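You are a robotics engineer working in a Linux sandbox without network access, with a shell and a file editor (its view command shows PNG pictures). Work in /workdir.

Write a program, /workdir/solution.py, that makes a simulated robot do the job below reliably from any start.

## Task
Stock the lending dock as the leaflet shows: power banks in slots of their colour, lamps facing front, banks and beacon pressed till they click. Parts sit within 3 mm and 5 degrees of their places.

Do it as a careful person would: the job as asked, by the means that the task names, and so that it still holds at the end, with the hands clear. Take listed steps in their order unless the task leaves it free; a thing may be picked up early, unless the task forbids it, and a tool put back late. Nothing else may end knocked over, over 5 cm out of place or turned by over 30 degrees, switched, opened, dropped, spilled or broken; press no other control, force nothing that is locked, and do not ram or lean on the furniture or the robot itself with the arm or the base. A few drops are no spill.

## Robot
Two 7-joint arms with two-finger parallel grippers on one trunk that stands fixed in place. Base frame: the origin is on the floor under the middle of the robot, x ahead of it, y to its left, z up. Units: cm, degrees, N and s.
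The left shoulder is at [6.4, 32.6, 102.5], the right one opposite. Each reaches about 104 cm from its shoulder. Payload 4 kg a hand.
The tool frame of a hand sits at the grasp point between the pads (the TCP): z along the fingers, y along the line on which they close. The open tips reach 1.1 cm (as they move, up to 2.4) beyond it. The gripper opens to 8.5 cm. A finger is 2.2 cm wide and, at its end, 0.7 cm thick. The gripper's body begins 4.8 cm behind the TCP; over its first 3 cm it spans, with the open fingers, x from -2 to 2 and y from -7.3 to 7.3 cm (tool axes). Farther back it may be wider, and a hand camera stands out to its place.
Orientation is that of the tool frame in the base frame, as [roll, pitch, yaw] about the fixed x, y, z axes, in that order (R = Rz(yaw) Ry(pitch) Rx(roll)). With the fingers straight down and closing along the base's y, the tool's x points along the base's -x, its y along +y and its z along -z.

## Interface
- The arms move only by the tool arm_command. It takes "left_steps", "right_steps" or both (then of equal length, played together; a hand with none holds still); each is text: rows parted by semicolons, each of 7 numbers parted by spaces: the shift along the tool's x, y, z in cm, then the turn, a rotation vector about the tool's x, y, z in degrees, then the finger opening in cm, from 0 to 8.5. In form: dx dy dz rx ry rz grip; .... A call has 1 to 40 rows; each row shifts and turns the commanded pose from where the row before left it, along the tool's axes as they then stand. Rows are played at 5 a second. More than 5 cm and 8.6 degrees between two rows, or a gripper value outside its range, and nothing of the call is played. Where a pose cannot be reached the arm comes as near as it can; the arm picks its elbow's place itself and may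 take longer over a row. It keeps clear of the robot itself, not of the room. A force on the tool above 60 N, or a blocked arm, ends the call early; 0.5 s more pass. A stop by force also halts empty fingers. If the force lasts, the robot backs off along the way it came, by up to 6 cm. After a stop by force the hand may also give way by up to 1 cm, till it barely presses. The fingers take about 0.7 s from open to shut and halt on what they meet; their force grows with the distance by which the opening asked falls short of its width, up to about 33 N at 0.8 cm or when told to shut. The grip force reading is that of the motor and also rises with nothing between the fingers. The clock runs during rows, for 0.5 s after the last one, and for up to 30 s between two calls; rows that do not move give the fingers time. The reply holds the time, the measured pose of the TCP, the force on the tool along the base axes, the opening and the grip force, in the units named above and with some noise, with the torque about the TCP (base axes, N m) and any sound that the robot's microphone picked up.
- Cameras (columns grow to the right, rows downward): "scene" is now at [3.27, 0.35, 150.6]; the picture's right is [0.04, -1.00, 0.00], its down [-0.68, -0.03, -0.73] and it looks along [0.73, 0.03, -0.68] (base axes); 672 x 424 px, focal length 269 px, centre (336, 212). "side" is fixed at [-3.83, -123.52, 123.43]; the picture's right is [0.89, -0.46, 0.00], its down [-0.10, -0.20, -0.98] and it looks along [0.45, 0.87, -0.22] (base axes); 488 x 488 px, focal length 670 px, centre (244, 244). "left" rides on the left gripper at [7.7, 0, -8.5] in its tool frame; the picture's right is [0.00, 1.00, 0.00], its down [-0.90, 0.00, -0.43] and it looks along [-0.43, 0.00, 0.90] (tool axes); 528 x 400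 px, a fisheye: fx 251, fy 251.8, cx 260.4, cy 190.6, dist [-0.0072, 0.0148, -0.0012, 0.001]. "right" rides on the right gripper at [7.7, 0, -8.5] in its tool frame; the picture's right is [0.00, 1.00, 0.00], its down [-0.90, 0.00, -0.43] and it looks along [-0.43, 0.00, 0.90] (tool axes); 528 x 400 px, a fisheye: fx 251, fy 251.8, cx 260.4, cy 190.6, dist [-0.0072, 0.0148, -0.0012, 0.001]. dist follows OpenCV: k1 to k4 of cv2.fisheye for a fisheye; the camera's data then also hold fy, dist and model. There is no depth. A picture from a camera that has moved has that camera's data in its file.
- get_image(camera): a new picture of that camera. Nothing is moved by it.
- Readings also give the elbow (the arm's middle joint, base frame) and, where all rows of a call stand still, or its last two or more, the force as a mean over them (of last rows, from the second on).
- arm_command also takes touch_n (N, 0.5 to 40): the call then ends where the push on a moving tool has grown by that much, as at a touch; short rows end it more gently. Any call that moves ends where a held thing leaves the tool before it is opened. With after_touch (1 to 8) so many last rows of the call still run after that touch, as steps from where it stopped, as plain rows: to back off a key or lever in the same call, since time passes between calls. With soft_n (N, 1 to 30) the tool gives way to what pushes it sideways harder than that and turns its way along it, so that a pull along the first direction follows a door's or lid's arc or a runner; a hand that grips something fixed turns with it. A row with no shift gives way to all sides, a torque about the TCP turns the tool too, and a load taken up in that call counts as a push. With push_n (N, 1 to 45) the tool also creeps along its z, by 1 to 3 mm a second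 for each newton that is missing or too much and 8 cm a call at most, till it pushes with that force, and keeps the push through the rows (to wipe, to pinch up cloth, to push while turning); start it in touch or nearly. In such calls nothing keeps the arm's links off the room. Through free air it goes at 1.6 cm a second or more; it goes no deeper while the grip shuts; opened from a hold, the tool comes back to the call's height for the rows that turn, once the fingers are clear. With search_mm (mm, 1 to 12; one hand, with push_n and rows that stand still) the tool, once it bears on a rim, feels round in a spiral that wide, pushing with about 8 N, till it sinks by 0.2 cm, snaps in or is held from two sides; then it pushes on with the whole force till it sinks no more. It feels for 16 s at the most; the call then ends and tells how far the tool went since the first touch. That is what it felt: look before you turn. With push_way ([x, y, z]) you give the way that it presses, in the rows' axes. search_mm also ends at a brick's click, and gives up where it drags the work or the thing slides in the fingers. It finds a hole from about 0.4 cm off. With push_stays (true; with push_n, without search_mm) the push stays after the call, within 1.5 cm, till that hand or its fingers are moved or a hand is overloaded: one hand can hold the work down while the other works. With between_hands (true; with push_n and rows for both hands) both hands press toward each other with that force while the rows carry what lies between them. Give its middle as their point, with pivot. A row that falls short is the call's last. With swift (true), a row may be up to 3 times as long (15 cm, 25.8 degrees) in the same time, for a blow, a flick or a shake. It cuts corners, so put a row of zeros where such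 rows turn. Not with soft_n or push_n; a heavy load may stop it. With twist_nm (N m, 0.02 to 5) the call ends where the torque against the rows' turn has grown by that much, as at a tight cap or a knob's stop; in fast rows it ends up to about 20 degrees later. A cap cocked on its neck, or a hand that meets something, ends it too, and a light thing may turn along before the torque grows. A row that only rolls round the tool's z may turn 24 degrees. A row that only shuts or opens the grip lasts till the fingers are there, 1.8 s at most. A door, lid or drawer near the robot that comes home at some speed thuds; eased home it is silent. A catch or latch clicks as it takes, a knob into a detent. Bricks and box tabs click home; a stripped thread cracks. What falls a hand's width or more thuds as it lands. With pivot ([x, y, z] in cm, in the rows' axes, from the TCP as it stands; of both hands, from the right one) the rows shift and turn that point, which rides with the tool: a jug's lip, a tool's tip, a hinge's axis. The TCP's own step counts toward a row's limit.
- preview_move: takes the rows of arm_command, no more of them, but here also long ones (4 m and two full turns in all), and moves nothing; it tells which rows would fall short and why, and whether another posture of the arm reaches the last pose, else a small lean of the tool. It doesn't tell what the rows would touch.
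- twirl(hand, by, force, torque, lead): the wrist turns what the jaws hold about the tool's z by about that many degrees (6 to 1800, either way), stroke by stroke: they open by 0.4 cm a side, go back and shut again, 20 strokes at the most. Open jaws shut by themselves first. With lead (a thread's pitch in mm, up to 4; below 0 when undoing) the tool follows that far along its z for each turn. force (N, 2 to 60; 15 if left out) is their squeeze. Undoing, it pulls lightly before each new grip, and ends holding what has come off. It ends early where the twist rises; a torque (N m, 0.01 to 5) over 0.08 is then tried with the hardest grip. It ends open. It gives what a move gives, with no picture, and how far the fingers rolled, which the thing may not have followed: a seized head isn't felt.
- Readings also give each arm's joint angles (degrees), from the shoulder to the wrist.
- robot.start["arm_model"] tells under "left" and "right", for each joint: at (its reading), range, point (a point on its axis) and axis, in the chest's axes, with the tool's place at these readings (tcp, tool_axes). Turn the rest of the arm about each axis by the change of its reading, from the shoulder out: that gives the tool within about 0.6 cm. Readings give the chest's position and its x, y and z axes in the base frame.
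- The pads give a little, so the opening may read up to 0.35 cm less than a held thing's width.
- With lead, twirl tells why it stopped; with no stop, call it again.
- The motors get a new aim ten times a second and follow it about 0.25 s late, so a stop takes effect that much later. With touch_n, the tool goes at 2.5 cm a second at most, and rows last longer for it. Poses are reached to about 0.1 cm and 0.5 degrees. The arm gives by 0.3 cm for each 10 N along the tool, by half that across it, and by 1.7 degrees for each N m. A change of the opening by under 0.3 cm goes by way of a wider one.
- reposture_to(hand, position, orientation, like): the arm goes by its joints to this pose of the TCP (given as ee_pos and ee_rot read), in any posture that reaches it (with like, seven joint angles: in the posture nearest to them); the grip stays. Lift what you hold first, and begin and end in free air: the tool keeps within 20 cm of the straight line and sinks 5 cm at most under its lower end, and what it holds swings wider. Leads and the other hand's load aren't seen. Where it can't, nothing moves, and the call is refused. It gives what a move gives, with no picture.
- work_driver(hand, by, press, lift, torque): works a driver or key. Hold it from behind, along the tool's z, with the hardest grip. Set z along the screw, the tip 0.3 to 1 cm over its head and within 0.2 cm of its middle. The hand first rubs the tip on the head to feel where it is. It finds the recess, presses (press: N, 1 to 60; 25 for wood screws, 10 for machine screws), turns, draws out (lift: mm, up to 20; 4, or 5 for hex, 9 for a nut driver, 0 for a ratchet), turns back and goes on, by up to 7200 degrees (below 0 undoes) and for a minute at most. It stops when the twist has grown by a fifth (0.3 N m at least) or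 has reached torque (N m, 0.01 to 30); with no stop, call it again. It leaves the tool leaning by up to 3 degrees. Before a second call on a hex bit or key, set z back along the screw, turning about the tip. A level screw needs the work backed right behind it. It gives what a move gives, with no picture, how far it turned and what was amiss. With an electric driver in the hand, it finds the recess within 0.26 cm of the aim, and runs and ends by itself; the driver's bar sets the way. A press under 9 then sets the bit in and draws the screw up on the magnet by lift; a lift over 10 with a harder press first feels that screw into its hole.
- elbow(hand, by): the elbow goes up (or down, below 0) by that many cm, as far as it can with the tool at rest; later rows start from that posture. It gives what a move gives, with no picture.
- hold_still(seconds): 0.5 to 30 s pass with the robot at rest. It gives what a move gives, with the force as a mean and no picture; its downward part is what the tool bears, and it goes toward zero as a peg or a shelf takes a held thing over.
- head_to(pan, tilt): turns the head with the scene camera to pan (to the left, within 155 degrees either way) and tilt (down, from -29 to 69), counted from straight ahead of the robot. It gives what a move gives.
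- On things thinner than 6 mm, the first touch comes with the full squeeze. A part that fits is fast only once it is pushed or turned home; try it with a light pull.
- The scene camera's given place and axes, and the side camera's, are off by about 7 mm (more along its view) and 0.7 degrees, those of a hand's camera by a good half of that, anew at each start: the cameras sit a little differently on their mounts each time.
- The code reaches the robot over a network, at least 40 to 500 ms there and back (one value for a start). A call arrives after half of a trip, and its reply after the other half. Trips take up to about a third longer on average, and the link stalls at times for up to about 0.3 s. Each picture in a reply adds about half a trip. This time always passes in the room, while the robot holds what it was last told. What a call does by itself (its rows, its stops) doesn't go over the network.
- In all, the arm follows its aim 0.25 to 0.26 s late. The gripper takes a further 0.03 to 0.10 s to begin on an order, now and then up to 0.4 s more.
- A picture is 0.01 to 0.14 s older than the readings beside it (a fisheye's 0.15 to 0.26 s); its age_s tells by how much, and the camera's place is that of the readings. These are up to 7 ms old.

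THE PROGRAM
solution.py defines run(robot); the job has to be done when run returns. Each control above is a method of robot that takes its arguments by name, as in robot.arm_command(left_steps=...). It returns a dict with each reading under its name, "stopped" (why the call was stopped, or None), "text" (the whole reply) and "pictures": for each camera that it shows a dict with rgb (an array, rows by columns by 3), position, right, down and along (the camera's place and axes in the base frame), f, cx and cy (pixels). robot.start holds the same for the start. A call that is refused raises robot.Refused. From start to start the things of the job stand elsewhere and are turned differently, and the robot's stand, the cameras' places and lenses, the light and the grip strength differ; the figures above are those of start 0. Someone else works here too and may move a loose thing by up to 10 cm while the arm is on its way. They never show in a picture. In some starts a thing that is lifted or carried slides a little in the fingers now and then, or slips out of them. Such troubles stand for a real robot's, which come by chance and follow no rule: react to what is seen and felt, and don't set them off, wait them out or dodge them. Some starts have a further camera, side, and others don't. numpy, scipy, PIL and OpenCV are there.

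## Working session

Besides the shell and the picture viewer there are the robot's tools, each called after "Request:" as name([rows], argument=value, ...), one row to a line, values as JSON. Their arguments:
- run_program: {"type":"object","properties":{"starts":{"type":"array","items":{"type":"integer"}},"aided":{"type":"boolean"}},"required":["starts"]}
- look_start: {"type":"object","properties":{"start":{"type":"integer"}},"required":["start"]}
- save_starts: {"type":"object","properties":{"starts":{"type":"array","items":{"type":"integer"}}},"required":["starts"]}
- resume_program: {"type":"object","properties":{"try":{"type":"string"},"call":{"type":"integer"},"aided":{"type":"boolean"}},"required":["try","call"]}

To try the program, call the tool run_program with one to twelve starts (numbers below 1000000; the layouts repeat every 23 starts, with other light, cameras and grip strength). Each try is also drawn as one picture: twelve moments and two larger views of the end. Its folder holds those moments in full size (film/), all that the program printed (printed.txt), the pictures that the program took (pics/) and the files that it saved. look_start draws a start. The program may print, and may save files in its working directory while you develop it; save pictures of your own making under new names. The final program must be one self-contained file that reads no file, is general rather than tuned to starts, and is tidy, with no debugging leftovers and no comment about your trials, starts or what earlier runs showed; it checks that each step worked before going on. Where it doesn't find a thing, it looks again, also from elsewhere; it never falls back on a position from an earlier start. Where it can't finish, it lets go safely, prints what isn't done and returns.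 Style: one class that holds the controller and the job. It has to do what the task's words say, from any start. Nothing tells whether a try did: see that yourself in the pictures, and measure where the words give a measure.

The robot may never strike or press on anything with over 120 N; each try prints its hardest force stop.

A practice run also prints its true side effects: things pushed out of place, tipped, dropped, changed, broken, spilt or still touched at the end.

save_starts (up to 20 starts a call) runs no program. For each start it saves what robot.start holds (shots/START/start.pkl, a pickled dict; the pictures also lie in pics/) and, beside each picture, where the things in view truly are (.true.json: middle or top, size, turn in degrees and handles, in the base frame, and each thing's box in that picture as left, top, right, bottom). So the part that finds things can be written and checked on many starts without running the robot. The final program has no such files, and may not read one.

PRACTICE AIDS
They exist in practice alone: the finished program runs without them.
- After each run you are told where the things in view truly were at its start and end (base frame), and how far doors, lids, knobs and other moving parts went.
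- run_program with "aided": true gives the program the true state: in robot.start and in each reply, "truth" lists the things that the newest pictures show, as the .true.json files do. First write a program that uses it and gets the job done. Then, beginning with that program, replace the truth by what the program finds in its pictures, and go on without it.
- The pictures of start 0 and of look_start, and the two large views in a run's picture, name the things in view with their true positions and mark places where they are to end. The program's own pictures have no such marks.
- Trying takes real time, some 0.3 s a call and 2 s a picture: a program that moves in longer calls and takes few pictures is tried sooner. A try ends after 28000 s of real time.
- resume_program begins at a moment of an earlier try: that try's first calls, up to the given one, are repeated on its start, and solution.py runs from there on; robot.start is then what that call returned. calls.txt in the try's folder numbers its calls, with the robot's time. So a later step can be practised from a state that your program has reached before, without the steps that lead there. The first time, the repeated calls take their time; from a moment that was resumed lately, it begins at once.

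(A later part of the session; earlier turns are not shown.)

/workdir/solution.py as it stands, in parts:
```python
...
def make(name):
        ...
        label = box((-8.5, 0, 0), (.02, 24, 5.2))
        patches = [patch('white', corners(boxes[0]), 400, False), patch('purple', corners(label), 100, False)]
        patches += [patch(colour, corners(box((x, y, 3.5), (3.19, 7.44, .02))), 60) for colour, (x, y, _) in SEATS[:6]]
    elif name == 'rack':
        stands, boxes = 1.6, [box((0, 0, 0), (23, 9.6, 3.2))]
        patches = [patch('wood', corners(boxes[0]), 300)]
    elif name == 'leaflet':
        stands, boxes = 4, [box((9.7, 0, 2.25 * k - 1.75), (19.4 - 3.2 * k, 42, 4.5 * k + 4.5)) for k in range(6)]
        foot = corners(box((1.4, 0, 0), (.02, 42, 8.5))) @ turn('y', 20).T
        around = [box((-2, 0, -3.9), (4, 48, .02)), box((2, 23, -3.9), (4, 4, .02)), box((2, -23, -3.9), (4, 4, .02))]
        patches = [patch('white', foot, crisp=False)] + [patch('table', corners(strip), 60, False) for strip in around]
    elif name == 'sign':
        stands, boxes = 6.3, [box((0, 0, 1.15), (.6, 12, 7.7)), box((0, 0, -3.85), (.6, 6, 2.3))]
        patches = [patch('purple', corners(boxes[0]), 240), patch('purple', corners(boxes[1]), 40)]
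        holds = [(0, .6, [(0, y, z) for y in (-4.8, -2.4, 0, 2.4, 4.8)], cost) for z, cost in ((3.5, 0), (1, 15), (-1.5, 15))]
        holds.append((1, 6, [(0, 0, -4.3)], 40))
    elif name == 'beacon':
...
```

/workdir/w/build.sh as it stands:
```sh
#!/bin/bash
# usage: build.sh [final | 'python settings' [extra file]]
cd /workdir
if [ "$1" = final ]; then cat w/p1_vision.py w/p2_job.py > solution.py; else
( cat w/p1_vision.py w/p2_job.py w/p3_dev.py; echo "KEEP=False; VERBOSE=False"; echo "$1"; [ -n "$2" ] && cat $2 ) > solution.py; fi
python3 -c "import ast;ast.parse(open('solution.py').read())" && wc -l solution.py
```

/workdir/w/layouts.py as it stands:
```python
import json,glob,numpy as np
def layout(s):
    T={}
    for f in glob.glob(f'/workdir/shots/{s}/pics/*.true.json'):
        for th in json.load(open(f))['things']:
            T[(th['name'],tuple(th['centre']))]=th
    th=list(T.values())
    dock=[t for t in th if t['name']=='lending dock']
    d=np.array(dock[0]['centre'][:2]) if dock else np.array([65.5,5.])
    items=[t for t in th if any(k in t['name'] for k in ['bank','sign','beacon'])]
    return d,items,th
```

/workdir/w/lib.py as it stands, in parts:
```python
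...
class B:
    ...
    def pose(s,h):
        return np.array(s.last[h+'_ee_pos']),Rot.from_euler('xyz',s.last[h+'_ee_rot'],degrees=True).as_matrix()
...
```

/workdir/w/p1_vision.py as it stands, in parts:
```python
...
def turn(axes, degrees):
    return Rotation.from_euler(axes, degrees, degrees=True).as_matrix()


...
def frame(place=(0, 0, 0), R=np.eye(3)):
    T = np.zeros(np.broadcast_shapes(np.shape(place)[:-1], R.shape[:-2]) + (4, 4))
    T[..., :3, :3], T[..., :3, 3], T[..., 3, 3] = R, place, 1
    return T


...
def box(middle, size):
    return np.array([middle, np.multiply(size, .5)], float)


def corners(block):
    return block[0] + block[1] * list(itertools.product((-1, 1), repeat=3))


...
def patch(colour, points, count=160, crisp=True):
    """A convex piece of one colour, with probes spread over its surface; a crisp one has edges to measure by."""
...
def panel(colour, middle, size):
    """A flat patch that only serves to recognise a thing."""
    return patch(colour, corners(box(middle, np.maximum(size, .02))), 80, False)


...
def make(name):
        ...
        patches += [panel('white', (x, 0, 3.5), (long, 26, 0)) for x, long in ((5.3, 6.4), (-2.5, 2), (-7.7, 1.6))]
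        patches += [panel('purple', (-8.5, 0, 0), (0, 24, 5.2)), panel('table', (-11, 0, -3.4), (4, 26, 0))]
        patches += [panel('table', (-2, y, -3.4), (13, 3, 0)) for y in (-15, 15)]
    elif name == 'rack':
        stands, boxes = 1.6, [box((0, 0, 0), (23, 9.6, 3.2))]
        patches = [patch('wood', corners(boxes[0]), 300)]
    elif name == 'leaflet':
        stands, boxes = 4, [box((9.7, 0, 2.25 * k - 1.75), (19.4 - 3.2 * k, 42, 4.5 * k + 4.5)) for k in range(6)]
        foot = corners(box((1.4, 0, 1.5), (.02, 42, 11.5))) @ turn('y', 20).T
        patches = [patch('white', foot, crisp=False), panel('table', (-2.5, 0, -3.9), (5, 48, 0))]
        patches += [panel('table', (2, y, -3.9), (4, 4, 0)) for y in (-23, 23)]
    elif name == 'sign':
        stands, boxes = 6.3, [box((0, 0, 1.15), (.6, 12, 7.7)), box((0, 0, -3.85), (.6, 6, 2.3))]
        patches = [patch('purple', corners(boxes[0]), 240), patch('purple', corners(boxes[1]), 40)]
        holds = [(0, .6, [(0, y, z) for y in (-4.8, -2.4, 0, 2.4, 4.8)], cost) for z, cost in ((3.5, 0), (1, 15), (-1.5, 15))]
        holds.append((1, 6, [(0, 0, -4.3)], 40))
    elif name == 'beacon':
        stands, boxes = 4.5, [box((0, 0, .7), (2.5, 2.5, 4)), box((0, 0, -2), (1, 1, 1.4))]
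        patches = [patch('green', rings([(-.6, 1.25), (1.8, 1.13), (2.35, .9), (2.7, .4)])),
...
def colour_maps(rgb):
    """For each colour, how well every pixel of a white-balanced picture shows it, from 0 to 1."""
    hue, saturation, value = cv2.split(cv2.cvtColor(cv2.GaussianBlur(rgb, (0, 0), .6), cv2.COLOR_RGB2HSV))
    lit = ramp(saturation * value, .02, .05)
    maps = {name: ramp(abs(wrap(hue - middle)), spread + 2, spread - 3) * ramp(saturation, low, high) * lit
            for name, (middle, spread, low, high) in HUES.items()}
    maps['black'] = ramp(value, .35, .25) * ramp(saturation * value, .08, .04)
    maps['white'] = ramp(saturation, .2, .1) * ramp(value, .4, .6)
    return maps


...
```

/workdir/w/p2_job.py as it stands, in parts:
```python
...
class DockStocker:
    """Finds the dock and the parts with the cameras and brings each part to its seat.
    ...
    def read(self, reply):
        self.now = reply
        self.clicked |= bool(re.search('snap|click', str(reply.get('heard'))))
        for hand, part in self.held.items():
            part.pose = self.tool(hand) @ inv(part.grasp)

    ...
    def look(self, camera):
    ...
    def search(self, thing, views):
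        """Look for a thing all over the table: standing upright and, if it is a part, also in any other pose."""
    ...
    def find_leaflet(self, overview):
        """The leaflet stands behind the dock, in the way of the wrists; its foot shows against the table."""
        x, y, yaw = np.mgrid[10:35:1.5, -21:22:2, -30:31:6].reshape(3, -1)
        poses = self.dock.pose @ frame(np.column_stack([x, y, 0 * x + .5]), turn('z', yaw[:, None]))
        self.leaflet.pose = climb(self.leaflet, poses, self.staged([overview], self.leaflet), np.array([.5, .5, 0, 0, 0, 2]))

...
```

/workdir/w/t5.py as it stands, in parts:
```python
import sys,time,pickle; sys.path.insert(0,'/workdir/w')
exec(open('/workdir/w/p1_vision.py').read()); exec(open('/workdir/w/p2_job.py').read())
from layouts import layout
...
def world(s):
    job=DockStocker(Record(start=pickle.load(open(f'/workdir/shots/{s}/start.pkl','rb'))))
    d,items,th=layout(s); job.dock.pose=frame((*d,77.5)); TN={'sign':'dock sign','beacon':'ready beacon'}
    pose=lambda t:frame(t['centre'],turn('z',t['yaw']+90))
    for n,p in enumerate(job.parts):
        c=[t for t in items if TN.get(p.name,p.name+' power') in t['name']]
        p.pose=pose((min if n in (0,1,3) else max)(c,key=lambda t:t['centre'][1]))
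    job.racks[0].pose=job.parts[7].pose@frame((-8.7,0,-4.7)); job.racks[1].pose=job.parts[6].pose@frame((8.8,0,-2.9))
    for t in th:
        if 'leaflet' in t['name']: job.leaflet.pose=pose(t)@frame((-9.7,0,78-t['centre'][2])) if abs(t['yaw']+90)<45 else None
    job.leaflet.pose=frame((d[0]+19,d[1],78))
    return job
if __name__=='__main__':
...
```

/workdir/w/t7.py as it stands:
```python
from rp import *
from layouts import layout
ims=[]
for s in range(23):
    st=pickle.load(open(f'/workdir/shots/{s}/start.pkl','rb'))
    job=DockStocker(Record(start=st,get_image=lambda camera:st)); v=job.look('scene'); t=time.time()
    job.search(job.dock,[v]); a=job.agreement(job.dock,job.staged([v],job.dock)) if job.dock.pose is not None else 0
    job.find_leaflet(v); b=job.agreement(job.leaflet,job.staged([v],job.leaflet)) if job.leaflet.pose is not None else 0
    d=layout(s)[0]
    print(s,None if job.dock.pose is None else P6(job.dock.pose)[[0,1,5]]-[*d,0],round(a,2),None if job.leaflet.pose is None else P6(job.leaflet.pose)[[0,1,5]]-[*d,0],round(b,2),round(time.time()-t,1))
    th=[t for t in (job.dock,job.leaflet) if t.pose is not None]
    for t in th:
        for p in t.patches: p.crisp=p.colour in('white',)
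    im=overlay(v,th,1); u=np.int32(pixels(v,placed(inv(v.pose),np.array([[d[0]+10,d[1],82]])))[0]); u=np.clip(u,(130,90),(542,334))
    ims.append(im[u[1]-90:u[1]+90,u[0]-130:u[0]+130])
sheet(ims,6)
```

View /workdir/w/a.png

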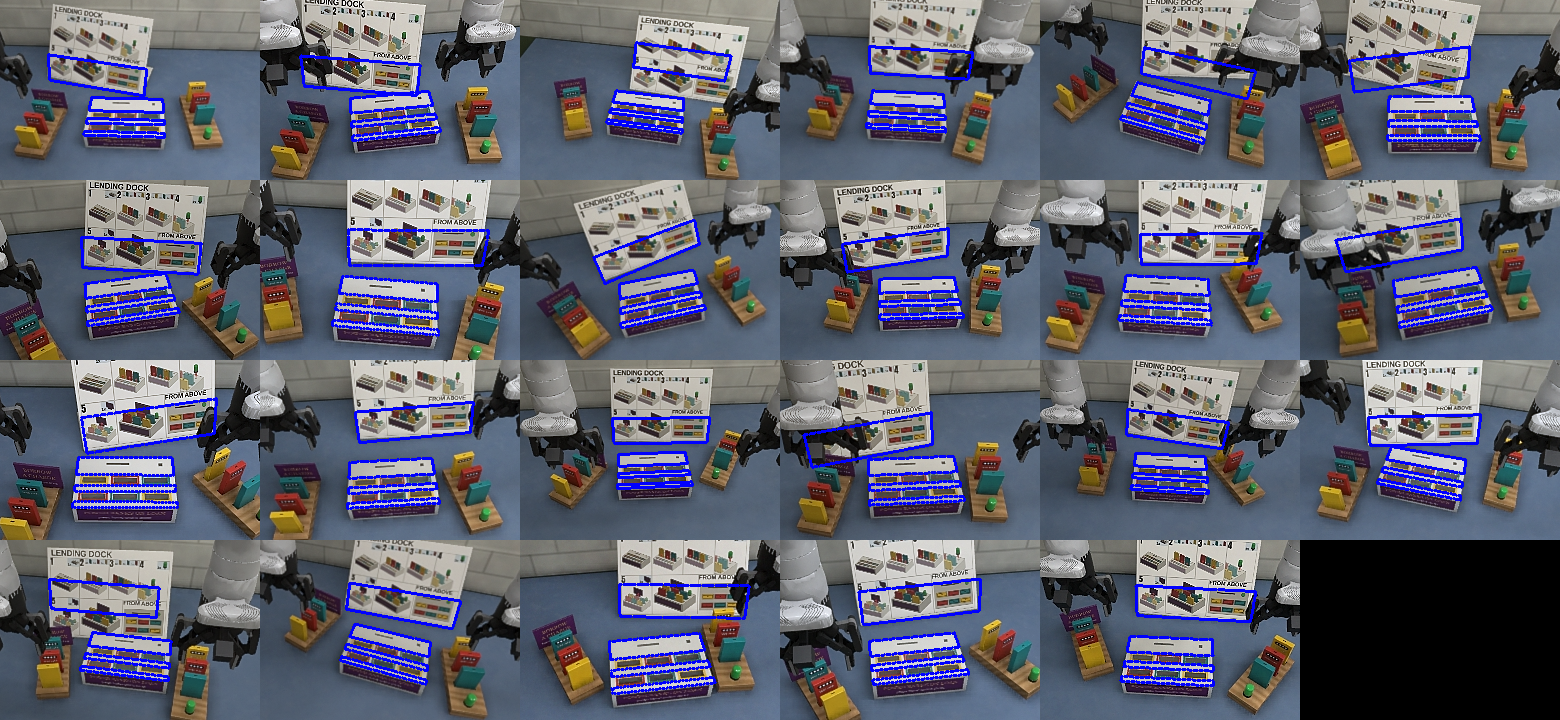

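```bash
cd /workdir/w && python3 - <<'E'
s=open('p1_vision.py').read()
s=s.replace("foot = corners(box((1.4, 0, 1.5), (.02, 42, 11.5))) @ turn('y', 20).T","foot = corners(box((1.4, 0, 0), (.02, 42, 8.5))) @ turn('y', 20).T")
s=s.replace("patches = [patch('white', foot, crisp=False), panel('table', (-2.5, 0, -3.9), (5, 48, 0))]","patches = [patch('not table', foot, crisp=False), panel('table', (-2.5, 0, -3.9), (5, 48, 0))]")
s=s.replace("patches += [panel('table', (2, y, -3.9), (4, 4, 0)) for y in (-23, 23)]","patches += [panel('table', (1.4, y, 0), (0, 5, 8)) for y in (-23.5, 23.5)]")
s=s.replace("    return maps\n","    maps['not table'] = 1 - maps['table']\n    return maps\n")
open('p1_vision.py','w').write(s)
s=open('t7.py').read().replace("in('white',)","in('white','not table')"); open('t7.py','w').write(s)
E
python3 t7.py | cut -d']' -f2- | tr '\n' ';'
```

```text
 0.61 [ 20.54  14.6  -12.91] 0.86 1.3; 0.68 [ 20.47  10.18 -15.68] 0.93 1.3; 0.62 [16.68 -9.99 -0.72] 0.93 1.3; 0.54 [27.25 -0.26 -7.43] 0.93 1.3; 0.63 [26.72 -4.3  14.12] 0.98 1.3; 0.6 [ 20.05   8.86 -13.1 ] 0.85 1.6; 0.71 [ 19.17  -4.63 -15.17] 0.9 1.4; 0.73 [22.23 -5.43  1.81] 0.95 1.5; 0.6 [21.63 -0.51 13.14] 0.92 1.5; 0.62 [22.82  3.54 10.83] 0.92 1.4; 0.61 [22.11 -8.71  0.7 ] 0.89 1.6; 0.66 [24.7   6.56  0.51] 0.98 1.4; 0.72 [21.97 -4.29 10.82] 0.95 1.5; 0.61 [24.29 -7.49 -1.  ] 0.96 1.6; 0.62 [23.92 -5.15 -3.14] 0.93 1.0; 0.61 [17.16 10.77 13.46] 0.88 1.0; 0.64 [24.87  0.22 -9.95] 0.93 1.0; 0.59 [20.72  5.14 16.74] 0.91 1.1; 0.56 [15.25  8.01 11.67] 0.88 1.0; 0.64 [26.2  -1.03  3.6 ] 0.9 1.0; 0.63 [ 22.14 -11.3  -12.66] 0.91 1.1; 0.65 [25.86 -4.67  3.  ] 0.95 1.1; 0.71 [25.12 -5.28 -2.55] 0.95 1.0;
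```

View /workdir/w/a.png

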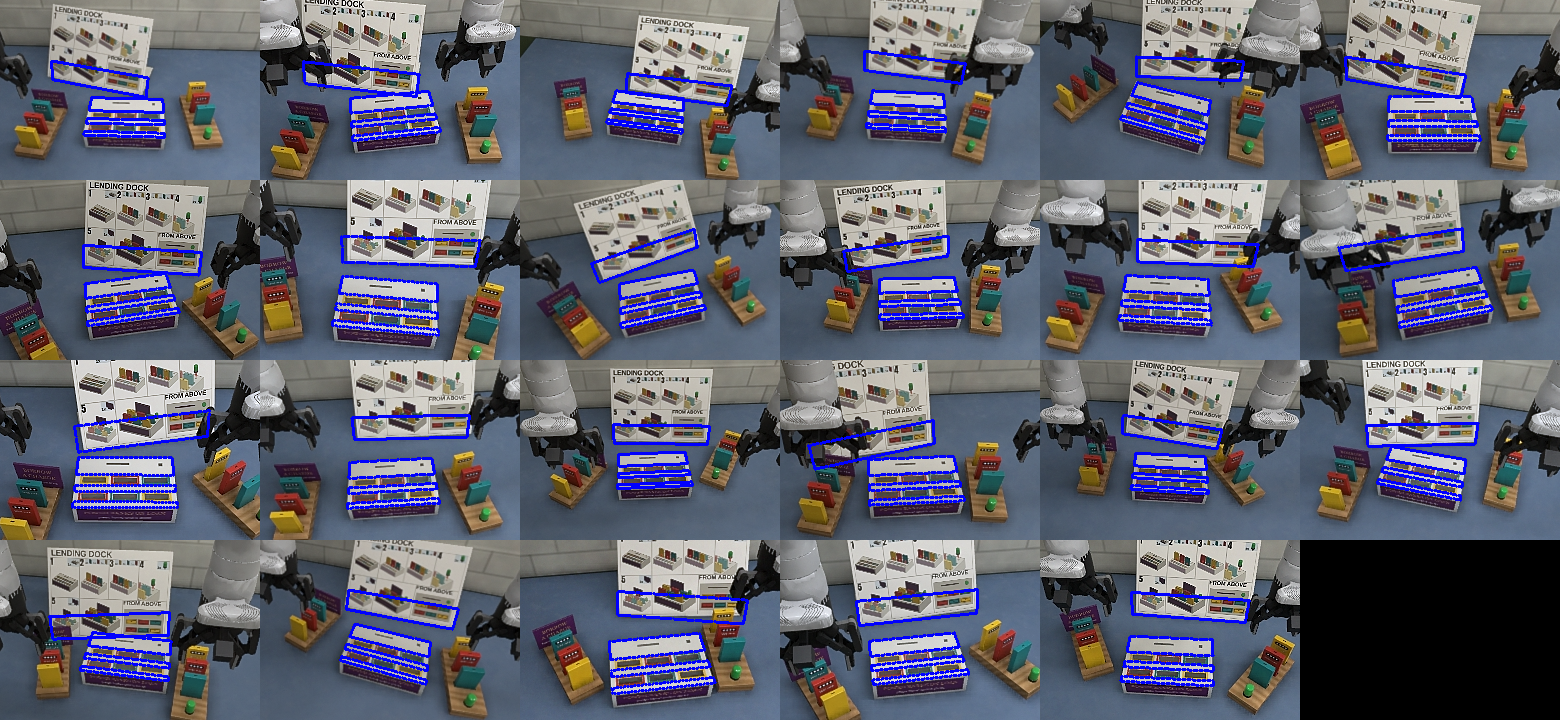

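```bash
cd /workdir/w && python3 - <<'E'
s=open('t5.py').read()
s=s.replace("    job.leaflet.pose=frame((d[0]+19,d[1],78))\n","""    st=job.now; j=DockStocker(Record(start=st,get_image=lambda camera:st)); v=j.look('scene'); j.search(j.dock,[v]); j.find_leaflet(v)
    job.leaflet.pose=job.dock.pose@inv(j.dock.pose)@j.leaflet.pose
""")
open('t5.py','w').write(s)
E
python3 t5.py "[0,1,2,5,6,15,17,18,20,21]" 2>&1 | cut -c1-200; cd ..; w/build.sh "KEEP=True; VERBOSE=False"
```

```text
0 r6:5,4.0,3 r6:10,4.0,20 l6:10,4.0,18 r6:15,4.0,10 l6:0,4.0,10 l6:0,4.0,10 r2.5:10,1.8,6 l0.6:10,1.1,27 True 3
1 r6:10,4.0,9 r6:0,4.0,10 l6:0,4.0,10 r6:0,4.0,0 l6:0,4.0,10 l6:0,4.0,10 r2.5:0,1.8,0 l0.6:30,3.9,15 True 4
2 r6:15,4.0,8 r6:20,4.5,25 l6:5,4.0,13 r6:5,4.0,3 l6:0,4.0,10 l6:0,4.0,10 r2.5:20,1.7,10 l0.6:50,3.8,50 True 3
5 r6:10,4.0,9 r6:0,4.0,10 l6:0,4.0,10 r6:0,4.0,0 l6:0,4.0,10 l6:0,4.0,10 r2.5:0,1.8,0 l0.6:30,3.9,15 True 3
6 r6:20,4.0,14 r6:5,4.0,16 l6:15,4.0,22 r6:0,4.0,0 l6:20,4.5,20 l6:10,4.0,15 r2.5:10,1.8,6 l0.6:65,3.7,57 True 3
15 r6:10,4.0,9 r6:0,4.0,10 l6:0,4.0,10 r6:0,4.0,0 l6:0,4.0,10 l6:0,4.0,10 r2.5:0,1.8,0 l0.6:30,3.9,15 True 3
17 r6:0,4.0,0 r6:10,4.0,16 l6:10,4.0,19 r6:15,4.0,10 l6:0,4.0,10 l6:0,4.0,10 r2.5:5,1.8,7 l0.6:0,3.9,0 True 3
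18 r6:15,4.0,12 l6:20,4.5,20 l6:0,4.0,16 r6:10,4.0,5 l6:0,4.0,10 l6:0,4.0,10 l2.5:25,2.2,13 l0.6:50,3.8,50 True 3
20 r6:5,4.0,6 r6:0,4.0,10 l6:0,4.0,10 r6:0,4.5,0 l6:0,4.0,10 l6:0,4.0,10 r2.5:0,1.8,0 l0.6:15,3.9,8 True 3
21 r6:0,4.0,6 r6:5,4.0,16 l6:15,4.0,22 r6:10,4.0,6 l6:20,4.5,20 l6:10,4.0,15 r2.5:10,1.8,6 l0.6:65,3.7,57 True 3
1174 solution.py
```

Request:
run_program(starts=[6,14], aided=true)

```text
start 6: the program ran to its end; ended at 871 s after 441 calls; force stops 0; side effects: none; picture: runs/011_start6/film.png
truly, at the start (base frame, cm): dock sign middle [67.9, 21.1, 80.3], turned -64.0 degrees; red power bank middle [63.6, -34.1, 80.2], turned -68.0 degrees; teal power bank middle [62.6, 18.5, 80.2], turned -64.0 degrees; yellow power bank middle [52.4, 13.5, 80.2], turned 116.0 degrees; yellow power bank middle [68.8, -32.0, 80.2], turned -68.0 degrees; red power bank middle [57.5, 16.0, 80.2], turned -64.0 degrees; teal power bank middle [58.3, -36.2, 80.2], turned 112.0 degrees; ready beacon middle [52.8, -38.4, 78.5], turned -68.0 degrees; returns rack middle [60.0, 17.2, 75.6], turned -64.0 degrees; returns rack middle [60.9, -35.2, 75.6], turned -68.0 degrees; lending dock middle [70.5, -10.0, 77.5], turned -90.0 degrees
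truly, at the end (base frame, cm): dock sign middle [56.6, -11.8, 79.0], turned 90.0 degrees; red power bank middle [70.7, -10.0, 80.8], turned -90.0 degrees; teal power bank middle [65.3, -10.0, 80.8], turned -90.0 degrees; yellow power bank middle [52.4, 13.5, 80.2], turned 116.0 degrees; yellow power bank middle [65.3, -18.0, 80.8], turned -90.0 degrees; red power bank middle [65.3, -2.0, 80.8], turned -90.0 degrees; teal power bank middle [70.7, -18.0, 80.8], turned -90.0 degrees; ready beacon middle [76.3, -19.5, 82.3], turned -91.0 degrees; returns rack middle [60.9, -35.2, 75.6], turned -68.0 degrees; returns rack middle [60.0, 17.2, 75.6], turned -64.0 degrees
yellow: it is not where it should be
yellow: it is not where it should be
yellow: it is not where it should be
yellow: it is not where it should be
yellow: it is not where it should be
sign: it is not where it should be
sign: it found no way there; nothing moved
sign: it does not go into its seat
sign: the left hand was stopped on its way
sign: the left hand was stopped on its way
Not in the dock: yellow, sign

start 14: the program ran to its end; ended at 532 s after 239 calls; force stops 0; side effects: none; picture: runs/011_start14/film.png
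truly, at the start (base frame, cm): dock sign middle [73.4, 18.3, 80.3], turned -121.0 degrees; red power bank middle [74.0, -34.0, 80.2], turned -121.0 degrees; teal power bank middle [68.4, 21.3, 80.2], turned -121.0 degrees; yellow power bank middle [58.6, 27.2, 80.2], turned 59.0 degrees; yellow power bank middle [78.8, -36.9, 80.2], turned -121.0 degrees; red power bank middle [63.5, 24.3, 80.2], turned -121.0 degrees; teal power bank middle [69.2, -31.1, 80.2], turned 59.0 degrees; ready beacon middle [64.0, -28.0, 78.5], turned -121.0 degrees; returns rack middle [71.6, -32.6, 75.6], turned -121.0 degrees; returns rack middle [65.9, 22.8, 75.6], turned -121.0 degrees; lending dock middle [65.5, -5.0, 77.5], turned -90.0 degrees
truly, at the end (base frame, cm): dock sign middle [71.5, -3.0, 84.2], turned -90.0 degrees; red power bank middle [65.7, -5.0, 80.8], turned -90.0 degrees; teal power bank middle [60.3, -5.0, 80.8], turned -90.0 degrees; yellow power bank middle [65.7, 3.0, 80.8], turned -89.0 degrees; yellow power bank middle [60.3, -13.0, 80.8], turned -90.0 degrees; red power bank middle [60.3, 3.0, 80.8], turned -90.0 degrees; teal power bank middle [65.7, -13.0, 80.8], turned -90.0 degrees; ready beacon middle [71.3, -14.5, 82.3], turned -90.0 degrees; returns rack middle [71.6, -32.6, 75.6], turned -121.0 degrees; returns rack middle [65.9, 22.8, 75.6], turned -121.0 degrees
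The dock is stocked.
```

```bash
cd /workdir && cut -c1-170 runs/011_start6/log.txt | grep -v "heard: snap" | awk '/^   pic/{printf "[%s]",$2; next}{print}' | head -130
```

```text
   3.0 unwind(0.0s) left [-31.0, 10.6, -20.0, 96.6, 3.6, 73.4, 100.1]
  14.9 unwind(0.0s) right [-16.6, 9.8, -3.0, 96.8, 0.6, 73.6, -76.3]
[1]  16.1 search(0.8s) dock [69.77 -8.41 77.5   0.    0.   -0.51] [0. 0. 0. 0.]  [0.69/0]
[2][3][4][5][6][7][8][9][10][11]  85.3 search(3.0s) rack [ 61.1  -35.4   75.7    0.     0.    22.43] [0. 0. 0. 0.]  [0.18/0 0.48/0.97]
  85.3 search(3.0s) rack [59.48 16.94 75.7   0.    0.   25.68] [0. 0. 0. 0.]  [0.37/0.97]
  85.3 search(11.8s) sign [67.89 21.12 80.31 -0.    0.01 25.75] [0. 0. 0. 0.] err [-0.01  0.02  0.01] yaw -0.2 tilt 0.0/0 [0.63/0.76 0.61/0.79]
  85.3 search(10.7s) beacon [ 52.79 -38.53  78.63   0.     0.    22.43] [0. 0. 0. 0.] err [-0.01 -0.13  0.13] yaw 0.4 tilt 0.0/0 [0.65/0.82 0.56/0.83]
  85.3 search(3.3s) red [57.5  15.96 80.27 -0.    0.   26.66] [11.  2.  0.  0.] err [-0.   -0.04  0.07] yaw 0.7 tilt 0.0/0 [0.87/0.92]
  85.3 search(3.4s) teal [62.62 18.51 80.28  0.    0.   25.78] [14.  1.  0.  0.] err [0.02 0.01 0.08] yaw -0.2 tilt 0.0/0 [0.87/0.96]
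  85.3 search(3.4s) yellow [ 68.81 -32.1   80.31   0.    -0.    21.7 ] [ 7. -2.  0.  0.] err [ 0.01 -0.1   0.11] yaw -0.3 tilt 0.0/0 [0.84/0.9]
  85.3 search(3.1s) yellow [  52.35   13.43   80.27    0.     -0.   -153.33] [4. 1. 0. 0.] err [-0.05 -0.07  0.07] yaw 0.7 tilt 0.0/0 [0.93/0.88]
  85.3 search(3.1s) red [ 63.59 -34.14  80.3    0.    -0.    22.06] [ 4. -4.  0.  0.] err [-0.01 -0.04  0.1 ] yaw 0.1 tilt 0.0/0 [0.91/0.95]
  85.3 search(10.2s) teal [  58.28  -36.2    80.29    0.      0.   -157.55] [6. 0. 0. 0.] err [-0.02 -0.    0.09] yaw 0.5 tilt 0.0/0 [0.54/0.86 0.57/0.9]
  85.3 survey(62.4s) dock [ 70.48 -10.05  77.6   -0.    -0.    -0.03] mounts [ 0.26  0.14  0.42 -0.07  0.05  0.56] [-0.08 -0.26 -0.64 -0.33 -0.41  0.03] [ 2.2  -0.56  0.3
  85.3 plan_pick(0.2s) teal right at [0.06 0.   4.03] z [ 0.34  0.   -0.94] cam [-0.94  0.   -0.34] w 6.0
[12] 120.2 confirm(0.1s) teal 0.75 [16.  2.  0.  0.] err [ 0.03 -0.07  0.01] yaw -0.3 tilt 0.0/0
[13] 138.4 measure_hold(0.1s) 1 views slid 0.04 share 0.85 G [ 0.09 -0.01  4.05] [32.  2. -4.  0.] err [-0.07 -0.02 -0.02] yaw 0.0 tilt 0.2/0
 138.4 line_up(0.7s) dock [70.42 -9.98 77.6  -0.   -0.    0.02]
 149.8 insert(0.0s) True click True off [ 0.07 -0.   -0.05] F [-4.8, -2.0, 10.1]
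[14] 153.0 confirm(0.1s) teal 0.75 [42.  4. -4.  0.] err [-0.11  0.04  0.03] yaw 0.3 tilt 0.0/0
 153.0 plan_pick(0.3s) red right at [0.02 0.   4.02] z [ 0.09  0.   -1.  ] cam [ 1.   -0.    0.09] w 6.0
[15] 161.2 confirm(0.1s) red 0.97 [ 6. -5.  0.  0.] err [-0.   -0.07  0.06] yaw -0.4 tilt 0.1/0
[16] 178.1 measure_hold(0.1s) 1 views slid 0.08 share 0.90 G [-0.04  0.06  4.06] [ 8. -8.  0. -1.] err [-0.   -0.03  0.09] yaw -0.1 tilt 0.1/0
 178.1 line_up(0.5s) dock [ 70.48 -10.04  77.58  -0.    -0.     0.04]
 185.5 insert(0.0s) True click True off [ 0.04 -0.    0.02] F [-3.2, -1.6, 11.4]
[17] 189.1 confirm(0.1s) red 0.81 [10. -8.  0. -1.] err [-0.05 -0.07  0.02] yaw -0.1 tilt 0.0/0
 189.1 plan_pick(0.3s) yellow left at [0.05 0.   4.03] z [ 0.26  0.   -0.97] cam [-0.97  0.   -0.26] w 6.0
[18]PRINT yellow: it is not where it should be
[19] 205.2 search(0.4s) yellow [  52.32   13.15   80.3     0.     -0.   -155.77] [ 0. -1.  0.  0.] err [-0.08 -0.35  0.1 ] yaw -1.8 tilt 0.0/0 [0.96/1.0]
[20][21][22] 236.4 search(3.9s) yellow [  52.5    13.36   80.27    0.     -0.   -154.13] [ 5. -2.  0.  0.] err [ 0.1  -0.14  0.07] yaw -0.1 tilt 0.0/0 [0.57/0.88 0.39/0.15]
 236.4 plan_pick(0.4s) yellow left at [0.05 0.   4.03] z [ 0.26  0.   -0.97] cam [-0.97  0.   -0.26] w 6.0
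[23]PRINT yellow: it is not where it should be
[24] 253.1 search(0.4s) yellow [  52.32   13.15   80.3     0.      0.   -154.28] [ 0. -1.  0.  0.] err [-0.08 -0.35  0.1 ] yaw -0.3 tilt 0.0/0 [0.97/1.0]
[25][26][27] 284.4 search(5.0s) yellow [  52.52   13.37   80.27    0.      0.   -154.19] [ 5. -1.  0.  0.] err [ 0.12 -0.13  0.07] yaw -0.2 tilt 0.0/0 [0.58/0.86 0.41/0.14]
 284.4 plan_pick(0.4s) yellow left at [0.05 0.   4.03] z [ 0.26  0.   -0.97] cam [-0.97  0.   -0.26] w 6.0
[28]PRINT yellow: it is not where it should be
[29] 302.6 search(0.4s) yellow [  52.32   13.15   80.3     0.      0.   -152.94] [ 0. -1.  0.  0.] err [-0.08 -0.35  0.1 ] yaw 1.1 tilt 0.0/0 [0.96/0.99]
[30][31][32] 333.6 search(5.1s) yellow [  52.52   13.37   80.28    0.      0.   -154.07] [ 6. -1.  0.  0.] err [ 0.12 -0.13  0.08] yaw -0.1 tilt 0.0/0 [0.58/0.87 0.45/0.14]
 333.6 plan_pick(0.5s) yellow left at [0.05 0.   4.03] z [ 0.26  0.   -0.97] cam [-0.97  0.   -0.26] w 6.0
[33]PRINT yellow: it is not where it should be
[34] 352.4 search(0.3s) yellow [  52.33   13.14   80.3     0.      0.   -152.96] [ 0. -1.  0.  0.] err [-0.07 -0.36  0.1 ] yaw 1.0 tilt 0.0/0 [0.96/1.0]
[35][36][37] 383.3 search(5.0s) yellow [  52.52   13.38   80.27    0.     -0.   -154.06] [ 6. -1.  0.  0.] err [ 0.12 -0.12  0.07] yaw -0.1 tilt 0.0/0 [0.57/0.87 0.41/0.18]
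 383.3 plan_pick(0.5s) yellow left at [0.05 0.   4.03] z [ 0.26  0.   -0.97] cam [-0.97  0.   -0.26] w 6.0
[38]PRINT yellow: it is not where it should be
 395.9 plan_pick(0.5s) yellow right at [0.   0.   4.02] z [ 0.  0. -1.] cam [ 1. -0.  0.] w 6.0
[39] 406.6 confirm(0.1s) yellow 0.89 [ 9. -3.  0.  0.] err [-0.01 -0.12  0.07] yaw -0.6 tilt 0.0/0
[40] 422.2 measure_hold(0.1s) 1 views slid 0.06 share 0.97 G [-0.03  0.05  4.01] [11. -8.  0. -2.] err [-0.06 -0.06  0.03] yaw -0.0 tilt 0.3/0
 422.2 line_up(0.4s) dock [ 70.49 -10.03  77.57  -0.    -0.    -0.02]
 429.6 insert(0.0s) True click True off [-0.04 -0.04  0.02] F [-3.2, -1.0, 11.4]
[41] 433.2 confirm(0.1s) yellow 0.76 [15. -7.  0. -2.] err [-0.03 -0.04  0.06] yaw -0.1 tilt 0.0/0
 433.2 plan_pick(0.4s) teal left at [-0.11  0.    4.5 ] z [ 0.34  0.   -0.94] cam [-0.94  0.   -0.34] w 6.0
[42] 441.5 confirm(0.1s) teal 1.0 [24.  4.  0.  0.] err [0.15 0.02 0.  ] yaw 0.2 tilt 0.0/0
[43] 457.1 measure_hold(0.6s) 1 views slid 0.11 share 0.78 G [-0.15  0.06  4.41] [44.  4. -5.  0.] err [ 0.09 -0.1   0.1 ] yaw 0.6 tilt 0.3/0
 457.1 line_up(1.0s) dock [ 70.54 -10.08  77.59  -0.    -0.    -0.02]
 466.6 insert(0.0s) True click True off [ 0.03 -0.    0.06] F [-4.3, 3.0, 10.4]
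[44] 470.4 confirm(0.1s) teal 0.71 [55.  6. -5.  0.] err [ 0.14 -0.04  0.08] yaw 0.4 tilt 0.0/0
 470.4 plan_pick(0.3s) red left at [0.03 0.   4.02] z [ 0.17  0.   -0.98] cam [-0.98  0.   -0.17] w 6.0
[45] 473.7 confirm(0.1s) red 0.93 [19.  4.  0.  0.] err [ 0.14 -0.06 -0.01] yaw 0.1 tilt 0.0/0
[46] 488.7 measure_hold(0.1s) 1 views slid 0.12 share 0.85 G [0.03 0.04 3.91] [36.  5. -4.  0.] err [ 0.05 -0.01  0.09] yaw -0.1 tilt 0.2/0
 488.7 line_up(0.5s) dock [ 70.65 -10.09  77.64  -0.    -0.     0.02]
   ! 241 493.7 left ['stopped in row 4 (left hand): the force on the tool changed by as much as was asked; the c'] [65.46, -2.04, 90.12] [-0.3, -0.9, -1.1] 6.0
 497.4 insert(0.0s) True click True off [-0.06  0.04  0.02] F [-5.5, 3.7, 10.2]
[47] 501.0 confirm(0.1s) red 0.63 [45.  8. -4.  0.] err [ 0.14 -0.05  0.12] yaw 0.5 tilt 0.0/0
 501.0 plan_pick(0.2s) beacon right at [-0.06  0.    1.76] z [ 0.17  0.   -0.98] cam [ 0.98 -0.    0.17] w 2.5
[48] 511.4 confirm(0.1s) beacon 0.71 [0. 0. 0. 0.] err [-0.27 -0.14  0.14] yaw 0.4 tilt 0.0/0
[49][50][51] 535.4 measure_hold(1.2s) 2 views slid 0.83 share 0.55 G [-0.49  0.03  1.04] [0. 0. 0. 0.] err [ 0.17 -0.03  0.87] yaw 0.9 tilt 0.2/0
 535.4 line_up(2.1s) dock [ 70.52 -10.07  77.67  -0.    -0.     0.02]
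 546.2 insert(0.0s) True click True off [0.13 0.04 0.69] F [-1.3, -0.8, 21.0]
[52] 549.9 confirm(0.1s) beacon 0.87 [0. 0. 0. 0.] err [-0.25 -0.06  0.21] yaw 0.9 tilt 0.0/0
 549.9 plan_pick(0.5s) sign left at [0.   2.78 3.68] z [ 0.   -0.91 -0.42] cam [-0.    0.42 -0.91] w 0.6
[53] 565.9 confirm(0.1s) sign 0.7 [0. 0. 0. 0.] err [ 0.11 -0.07 -0.12] yaw 0.0 tilt 0.4/0
[54][55][56] 586.0 measure_hold(1.5s) 2 views slid 0.15 share 0.68 G [-0.03  2.63  3.72] [0. 0. 0. 0.] err [ 0.06  0.06 -0.1 ] yaw -0.1 tilt 0.1/0
 586.0 line_up(2.3s) dock [70.53 -9.87 77.54 -0.   -0.   -0.04]
   ! 302 592.5 left ['stopped in row 5 (left hand): the force on the tool changed by as much as was asked; the c'] [76.53, -5.27, 87.81] [0.6, -0.5, 0.4] 0.6
 592.5 insert(0.0s) True click False off [ 0.03 -0.03 -0.14] F [0.6, -0.5, 0.4]
[57]PRINT sign: it is not where it should be
   REFUSED reposture_to it found no way there; nothing moved
PRINT sign: it found no way there; nothing moved
 609.5 unwind(0.0s) right [-15.8, 9.7, -1.8, 96.9, 0.3, 73.6, -76.1]
[58] 609.5 search(1.3s) sign [76.57 -7.79 84.18 -0.35  0.63  0.81] [0. 0. 0. 0.] err [ 0.07  0.21 -0.02] yaw 0.8 tilt 0.7/0 [1.0/0.68 0.89/0.88]
[59][60][61] 638.7 search(6.2s) sign [  76.48   -8.07   85.11 -163.41   -0.13    0.43] [0. 0. 0. 0.] err [-0.02 -0.07  0.91] yaw -180.0 tilt 163.4/0 [0.64/0.35 0.6/0.3]
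 638.7 plan_pick(1.5s) sign right at [ 0.   -0.51 -3.39] z [ 0.   -0.71  0.71] cam [-0.   -0.71 -0.71] w 0.6
[62] 656.3 confirm(0.1s) sign 0.94 [0. 0. 0. 0.] err [ 0.01 -0.07  0.91] yaw -180.0 tilt 163.4/0
 665.0 plan_passing(0.6s) at [0.   2.79 3.64] z [ 0.   -0.94 -0.34] cam [-0.   -0.34  0.94] w 0.6 meet [ 62.53  -8.    96.1   -3.42 133.73 105.48]
   PREVIEW left hand would fall short: row 20, 21, 22, 23, 24, 25, 26, 27, 28, 29, 30 (row 20: joint 6, 7 at its end (1 is at the shoulder); short by 0.3 cm and 1.0 degre
 688.6 unwind(0.0s) left [-31.0, 10.5, -20.2, 96.5, 3.9, 73.5, 99.9]
[63][64] 697.2 measure_hold(1.5s) 2 views slid 0.08 share 0.67 G [ 0.08 -0.51 -3.38] [0. 0. 0. 0.] err [ 0.01 -1.02  0.11] yaw 103.1 tilt 103.0/93
[65][66][67] 727.2 measure_hold(1.5s) 2 views slid 0.10 share 0.45 G [-0.09  2.79  3.62] [0. 0. 0. 0.] err [ 0.08 -0.08 -1.  ] yaw 179.8 tilt 0.6/163
 727.2 line_up(2.6s) dock [70.56 -9.81 77.48 -0.   -0.   -0.06]
   ! 372 736.4 left ['stopped in row 4 (left hand): the force on the tool changed by as much as was asked; the c'] [76.49, -5.12, 89.93] [0.2, 0.1, 0.8] 0.59
   ! 373 744.9 left ['the left tool went since the first touch: [0.15, -0.44, -1.29]', 'stopped in row 2 (left hand): it sank and bears again, or is held from two sides; 
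   ! 374 746.2 left ['stopped in row 3 (left hand): the force on the tool changed by as much as was asked; the c'] [76.64, -5.54, 88.65] [0.1, -0.9, 0.7] 0.59
 748.6 insert(0.1s) False click False off [ 0.18 -0.52  3.31] F [-0.4, 0.0, -0.6]
[68][69][70] 754.6 measure_hold(1.4s) 2 views slid 1.35 share 0.47 G [-0.1   1.83  2.67] [0. 0. 0. 0.] err [ 0.09  0.09 -0.07] yaw 180.0 tilt 0.3/180
 754.6 line_up(1.9s) dock [70.62 -9.81 77.44 -0.   -0.   -0.05]
   ! 394 764.3 left ['stopped in row 4 (left hand): the force on the tool changed by as much as was asked; the c'] [76.53, -6.03, 88.62] [-0.6, 0.3, -0.4] 0.59
   ! 395 781.5 left ['the left tool went since the first touch: [-0.06, -0.65, -0.05]'] [76.46, -6.67, 88.56] [1.8, -0.6, 7.8] 0.59
 783.6 insert(0.1s) False click False off [-0.33 -0.76  2.78] F [0.4, -0.7, -0.3]
[71][72][73] 789.8 measure_hold(1.4s) 2 views slid 0.03 share 0.53 G [-0.11  1.81  2.67] [0. 0. 0. 0.] err [ 0.09  0.07 -0.07] yaw 179.8 tilt 0.2/179
 789.8 line_up(2.0s) dock [70.59 -9.83 77.43 -0.   -0.   -0.06]
   ! 409 794.3 left ['stopped in row 4 (left hand): the force on the tool changed by as much as was asked; the c'] [76.55, -6.05, 88.56] [0.7, -0.1, 0.3] 0.59
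   ! 410 811.5 left ['the left tool went since the first touch: [0.58, -0.1, -0.03]'] [77.13, -6.14, 88.53] [1.6, 2.3, 7.4] 0.59
 813.5 insert(0.0s) False click False off [ 0.44 -0.21  2.75] F [1.1, 0.3, -0.8]
[74][75][76] 819.8 measure_hold(1.5s) 2 views slid 0.04 share 0.53 G [-0.11  1.78  2.64] [0. 0. 0. 0.] err [ 0.07  0.07 -0.14] yaw -179.9 tilt 0.1/179
 819.8 line_up(2.0s) dock [70.55 -9.87 77.45 -0.   -0.   -0.06]
   ! 424 824.4 left ['stopped in row 4 (left hand): the force on the tool changed by as much as was asked; the c'] [76.48, -6.09, 88.58] [0.3, 0.2, 1.0] 0.59
   ! 425 841.6 left ['the left tool went since the first touch: [0.6, -0.11, -0.03]'] [77.1, -6.18, 88.49] [0.2, 1.0, 7.6] 0.59
 843.7 insert(0.0s) False click False off [ 0.41 -0.29  2.89] F [-0.1, -0.3, -0.9]
PRINT sign: it does not go into its seat
   ! 430 851.3 left ['stopped in row 8 (left hand): the force on the tool changed by as much as was asked; the c'] [56.63, -9.88, 81.52] [0.5, 0.7, 2.0] 0.59
   ! 434 857.1 left ['stopped in row 11 (left hand): the arm was blocked (hand on the other arm); the commanded '] [56.92, -8.7, 98.1] [-0.4, 2.8, -7.2] 2.11
PRINT sign: the left hand was stopped on its way
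   ! 436 859.5 left ['stopped in row 8 (left hand): the arm was blocked (hand on the other arm); the commanded p'] [57.99, -6.3, 102.95] [1.1, 14.3, 12.8] 2.12
PRINT sign: the left hand was stopped on its way
 867.8 unwind(0.0s) left [-33.4, 11.1, -23.3, 96.1, 4.6, 73.9, 99.1]
PRINT Not in the dock: yellow, sign
END 871.2 cpu 145.812404639
```

```bash
cd /workdir && cut -c1-170 runs/011_start14/log.txt | grep -v "heard: snap" | awk '/^   pic/{printf "[%s]",$2; next}{print}' | grep -v line_up
```

```text
   3.4 unwind(0.0s) left [-31.3, 10.8, -20.6, 96.5, 3.9, 73.4, 99.7]
  15.1 unwind(0.0s) right [-16.7, 9.8, -3.3, 96.9, 0.8, 73.5, -76.7]
[1]  16.5 search(0.7s) dock [66.7  -5.56 77.5   0.    0.    1.16] [0. 0. 0. 0.]  [0.62/0]
[2][3][4][5][6][7][8][9][10][11]  96.5 search(3.0s) rack [ 65.92  22.88  75.65   0.     0.   -28.99] [0. 0. 0. 0.]  [-0.02/0 0.5/0.98]
  96.5 search(3.0s) rack [ 71.78 -32.91  75.65   0.     0.   -31.22] [0. 0. 0. 0.]  [0.47/0.98]
  96.5 search(3.4s) sign [ 73.45  18.3   80.23  -0.    -0.01 -30.76] [0. 0. 0. 0.] err [ 0.05 -0.   -0.07] yaw 0.2 tilt 0.0/0 [0.78/0.8]
  96.5 search(3.0s) beacon [ 63.95 -28.09  78.6    0.     0.   -31.22] [0. 0. 0. 0.] err [-0.05 -0.09  0.1 ] yaw -0.2 tilt 0.0/0 [0.71/0.91]
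  96.5 search(3.2s) red [ 63.43  24.21  80.23  -0.    -0.   -30.81] [ 2. -4.  0.  0.] err [-0.07 -0.09  0.03] yaw 0.2 tilt 0.0/0 [0.89/0.95]
  96.5 search(3.3s) teal [ 69.11 -31.18  80.25   0.     0.   149.95] [  1. -15.   0.   0.] err [-0.09 -0.08  0.05] yaw 0.9 tilt 0.0/0 [0.86/0.95]
  96.5 search(3.2s) yellow [ 58.56  27.17  80.23  -0.    -0.   149.01] [8. 3. 0. 0.] err [-0.04 -0.03  0.03] yaw 0.0 tilt 0.0/0 [0.74/0.98]
  96.5 search(11.0s) yellow [ 78.8  -37.01  80.25   0.    -0.   -29.33] [22.  2.  0.  0.] err [-0.   -0.11  0.05] yaw 1.7 tilt 0.0/0 [0.38/0.75 0.37/0.74]
  96.5 search(3.3s) red [ 74.   -34.12  80.25   0.     0.   -29.99] [12.  1.  0.  0.] err [ 0.   -0.12  0.05] yaw 1.0 tilt 0.0/0 [0.89/0.96]
  96.5 search(3.3s) teal [ 68.34  21.27  80.23   0.     0.   -30.46] [6. 0. 0. 0.] err [-0.06 -0.03  0.03] yaw 0.5 tilt 0.0/0 [0.75/0.96]
  96.5 survey(46.7s) dock [65.46 -5.04 77.55 -0.    0.   -0.08] mounts [-0.13 -0.11  0.53 -0.39 -0.03  0.05] [-0.32 -0.01 -0.12 -0.07  0.03  0.08] [-1.9   0.81 -0.74 -0. 
  96.5 plan_pick(0.2s) teal right at [0.   0.   4.02] z [ 0.  0. -1.] cam [ 1. -0.  0.] w 6.0
[12] 136.9 confirm(0.1s) teal 0.95 [  5. -13.   0.   0.] err [-0.04 -0.04 -0.07] yaw -0.1 tilt 0.1/0
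[13] 155.1 measure_hold(0.1s) 1 views slid 0.09 share 0.91 G [0.03 0.04 3.95] [  5. -20.   0.  -2.] err [-0.02 -0.03 -0.06] yaw -0.1 tilt 0.3/0
 166.9 insert(0.0s) True click True off [-0.01 -0.   -0.03] F [-5.3, -1.7, 13.8]
[14] 171.0 confirm(0.1s) teal 0.84 [  7. -20.   0.  -2.] err [ 0.01 -0.03  0.04] yaw -0.2 tilt 0.0/0
 171.0 plan_pick(0.3s) red right at [0.02 0.   4.02] z [ 0.09  0.   -1.  ] cam [-1.    0.   -0.09] w 6.0
[15] 178.6 confirm(0.1s) red 0.89 [21.  5.  0.  0.] err [ 0.05 -0.04 -0.04] yaw -0.1 tilt 0.1/0
[16] 198.4 measure_hold(0.2s) 1 views slid 0.10 share 0.85 G [ 0.01 -0.07  3.95] [39.  8. -3.  0.] err [-0.06  0.03 -0.01] yaw 0.1 tilt 0.2/0
 207.3 insert(0.0s) True click True off [0.04 0.02 0.06] F [-4.4, -2.1, 11.3]
[17] 211.3 confirm(0.1s) red 0.66 [47. 13. -3.  0.] err [-0.03  0.03 -0.01] yaw -0.3 tilt 0.0/0
 211.3 plan_pick(0.3s) yellow left at [0.02 0.   4.02] z [ 0.09  0.   -1.  ] cam [-1.    0.   -0.09] w 6.0
[18] 228.3 confirm(0.1s) yellow 0.96 [16.  7.  0.  0.] err [-0.14 -0.02 -0.07] yaw -0.4 tilt 0.1/0
[19] 250.5 measure_hold(0.1s) 1 views slid 0.16 share 0.95 G [0.06 0.09 3.91] [35. 11. -3.  0.] err [ 0.01 -0.06 -0.03] yaw -0.3 tilt 0.4/1
 260.1 insert(0.0s) True click True off [0.06 0.04 0.05] F [-1.1, 1.8, 11.9]
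[20] 264.1 confirm(0.1s) yellow 0.69 [45. 15. -3.  0.] err [ 0.02 -0.12  0.02] yaw -0.6 tilt 0.0/0
 264.1 plan_pick(0.5s) yellow right at [0.05 0.   4.03] z [ 0.26  0.   -0.97] cam [-0.97  0.   -0.26] w 6.0
[21] 281.4 confirm(0.1s) yellow 0.99 [35.  6.  0.  0.] err [ 0.04 -0.01 -0.03] yaw -0.1 tilt 0.0/0
[22] 300.1 measure_hold(0.1s) 1 views slid 0.07 share 0.90 G [ 0.09 -0.03  4.01] [54.  9. -4.  0.] err [-0.02  0.03  0.  ] yaw -0.3 tilt 0.3/0
 311.8 insert(0.0s) True click True off [ 0.04  0.05 -0.01] F [-4.0, -1.4, 12.4]
[23] 315.8 confirm(0.1s) yellow 0.66 [66. 13. -4.  0.] err [ 0.01  0.03 -0.03] yaw -0.2 tilt 0.0/0
 315.8 plan_pick(0.4s) teal left at [0.   0.   4.02] z [ 0.  0. -1.] cam [ 1. -0.  0.] w 6.0
[24] 333.1 confirm(0.1s) teal 0.84 [ 8. -0.  0.  0.] err [-0.14  0.03 -0.04] yaw -0.0 tilt 0.1/0
[25] 350.4 measure_hold(0.1s) 1 views slid 0.08 share 0.92 G [0.02 0.04 3.95] [ 7. -9.  0. -2.] err [-0.06 -0.06  0.01] yaw -0.2 tilt 0.3/0
 357.8 insert(0.0s) True click True off [-0.02 -0.    0.07] F [-6.8, 2.7, 12.5]
[26] 361.9 confirm(0.1s) teal 0.9 [  9. -10.   0.  -2.] err [-0.09 -0.02  0.02] yaw 0.3 tilt 0.0/0
 361.9 plan_pick(0.4s) red left at [0.   0.   4.02] z [ 0.  0. -1.] cam [ 1. -0.  0.] w 6.0
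[27] 366.1 confirm(0.2s) red 0.92 [ 5. -3.  0.  0.] err [-0.08 -0.08 -0.06] yaw 0.2 tilt 0.1/0
[28] 382.8 measure_hold(0.1s) 1 views slid 0.14 share 0.92 G [0.06 0.04 3.89] [  5. -10.   0.  -3.] err [-0.11 -0.03  0.08] yaw 0.1 tilt 0.2/0
 391.2 insert(0.0s) True click True off [-0.04  0.04  0.03] F [-7.8, 4.4, 12.2]
[29] 396.0 confirm(0.2s) red 0.86 [ 8. -9.  0. -3.] err [-0.06 -0.05  0.04] yaw -0.1 tilt 0.0/0
 396.0 plan_pick(0.5s) beacon right at [-0.03  0.    1.76] z [ 0.09  0.   -1.  ] cam [ 1.   -0.    0.09] w 2.5
[30] 405.2 confirm(0.1s) beacon 0.78 [0. 0. 0. 0.] err [-0.22  0.01  0.12] yaw -0.2 tilt 0.0/0
[31][32][33] 434.1 measure_hold(1.2s) 2 views slid 0.19 share 0.60 G [-0.22  0.07  1.89] [0. 0. 0. 0.] err [-0.09 -0.08 -0.07] yaw 0.0 tilt 1.9/1
   ! 204 445.1 right ['stopped in row 4 (right hand): the force on the tool changed by as much as was asked; the '] [71.08, -14.48, 85.54] [-0.1, -0.4, 0.7] 2.4
 451.1 insert(0.0s) True click True off [-0.11 -0.07 -0.16] F [1.4, 0.2, 0.6]
[34] 454.3 confirm(0.1s) beacon 0.76 [0. 0. 0. 0.] err [-0.24 -0.03  0.15] yaw -0.1 tilt 0.0/0
 454.3 plan_pick(0.8s) sign right at [ 0.   -5.01  3.86] z [ 0.    0.5  -0.87] cam [-0.    0.87  0.5 ] w 0.6
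[35] 466.8 confirm(0.1s) sign 0.85 [0. 0. 0. 0.] err [-0.01 -0.02 -0.08] yaw 0.4 tilt 0.0/0
[36][37][38] 499.2 measure_hold(1.7s) 2 views slid 0.07 share 0.62 G [ 0.01 -5.01  3.92] [0. 0. 0. 0.] err [-0.   -0.03 -0.04] yaw -0.3 tilt 0.0/0
   ! 231 506.5 right ['stopped in row 5 (right hand): the force on the tool changed by as much as was asked; the '] [71.48, -8.08, 88.08] [-0.5, 0.1, -0.3] 0.55
 506.5 insert(0.0s) True click False off [-0.    0.   -0.16] F [-0.5, 0.1, -0.3]
[39] 509.6 confirm(0.1s) sign 0.84 [0. 0. 0. 0.] err [-0.06 -0.06  0.1 ] yaw -0.0 tilt 0.2/0
PRINT The dock is stocked.
END 532.4 cpu 67.123759737
```

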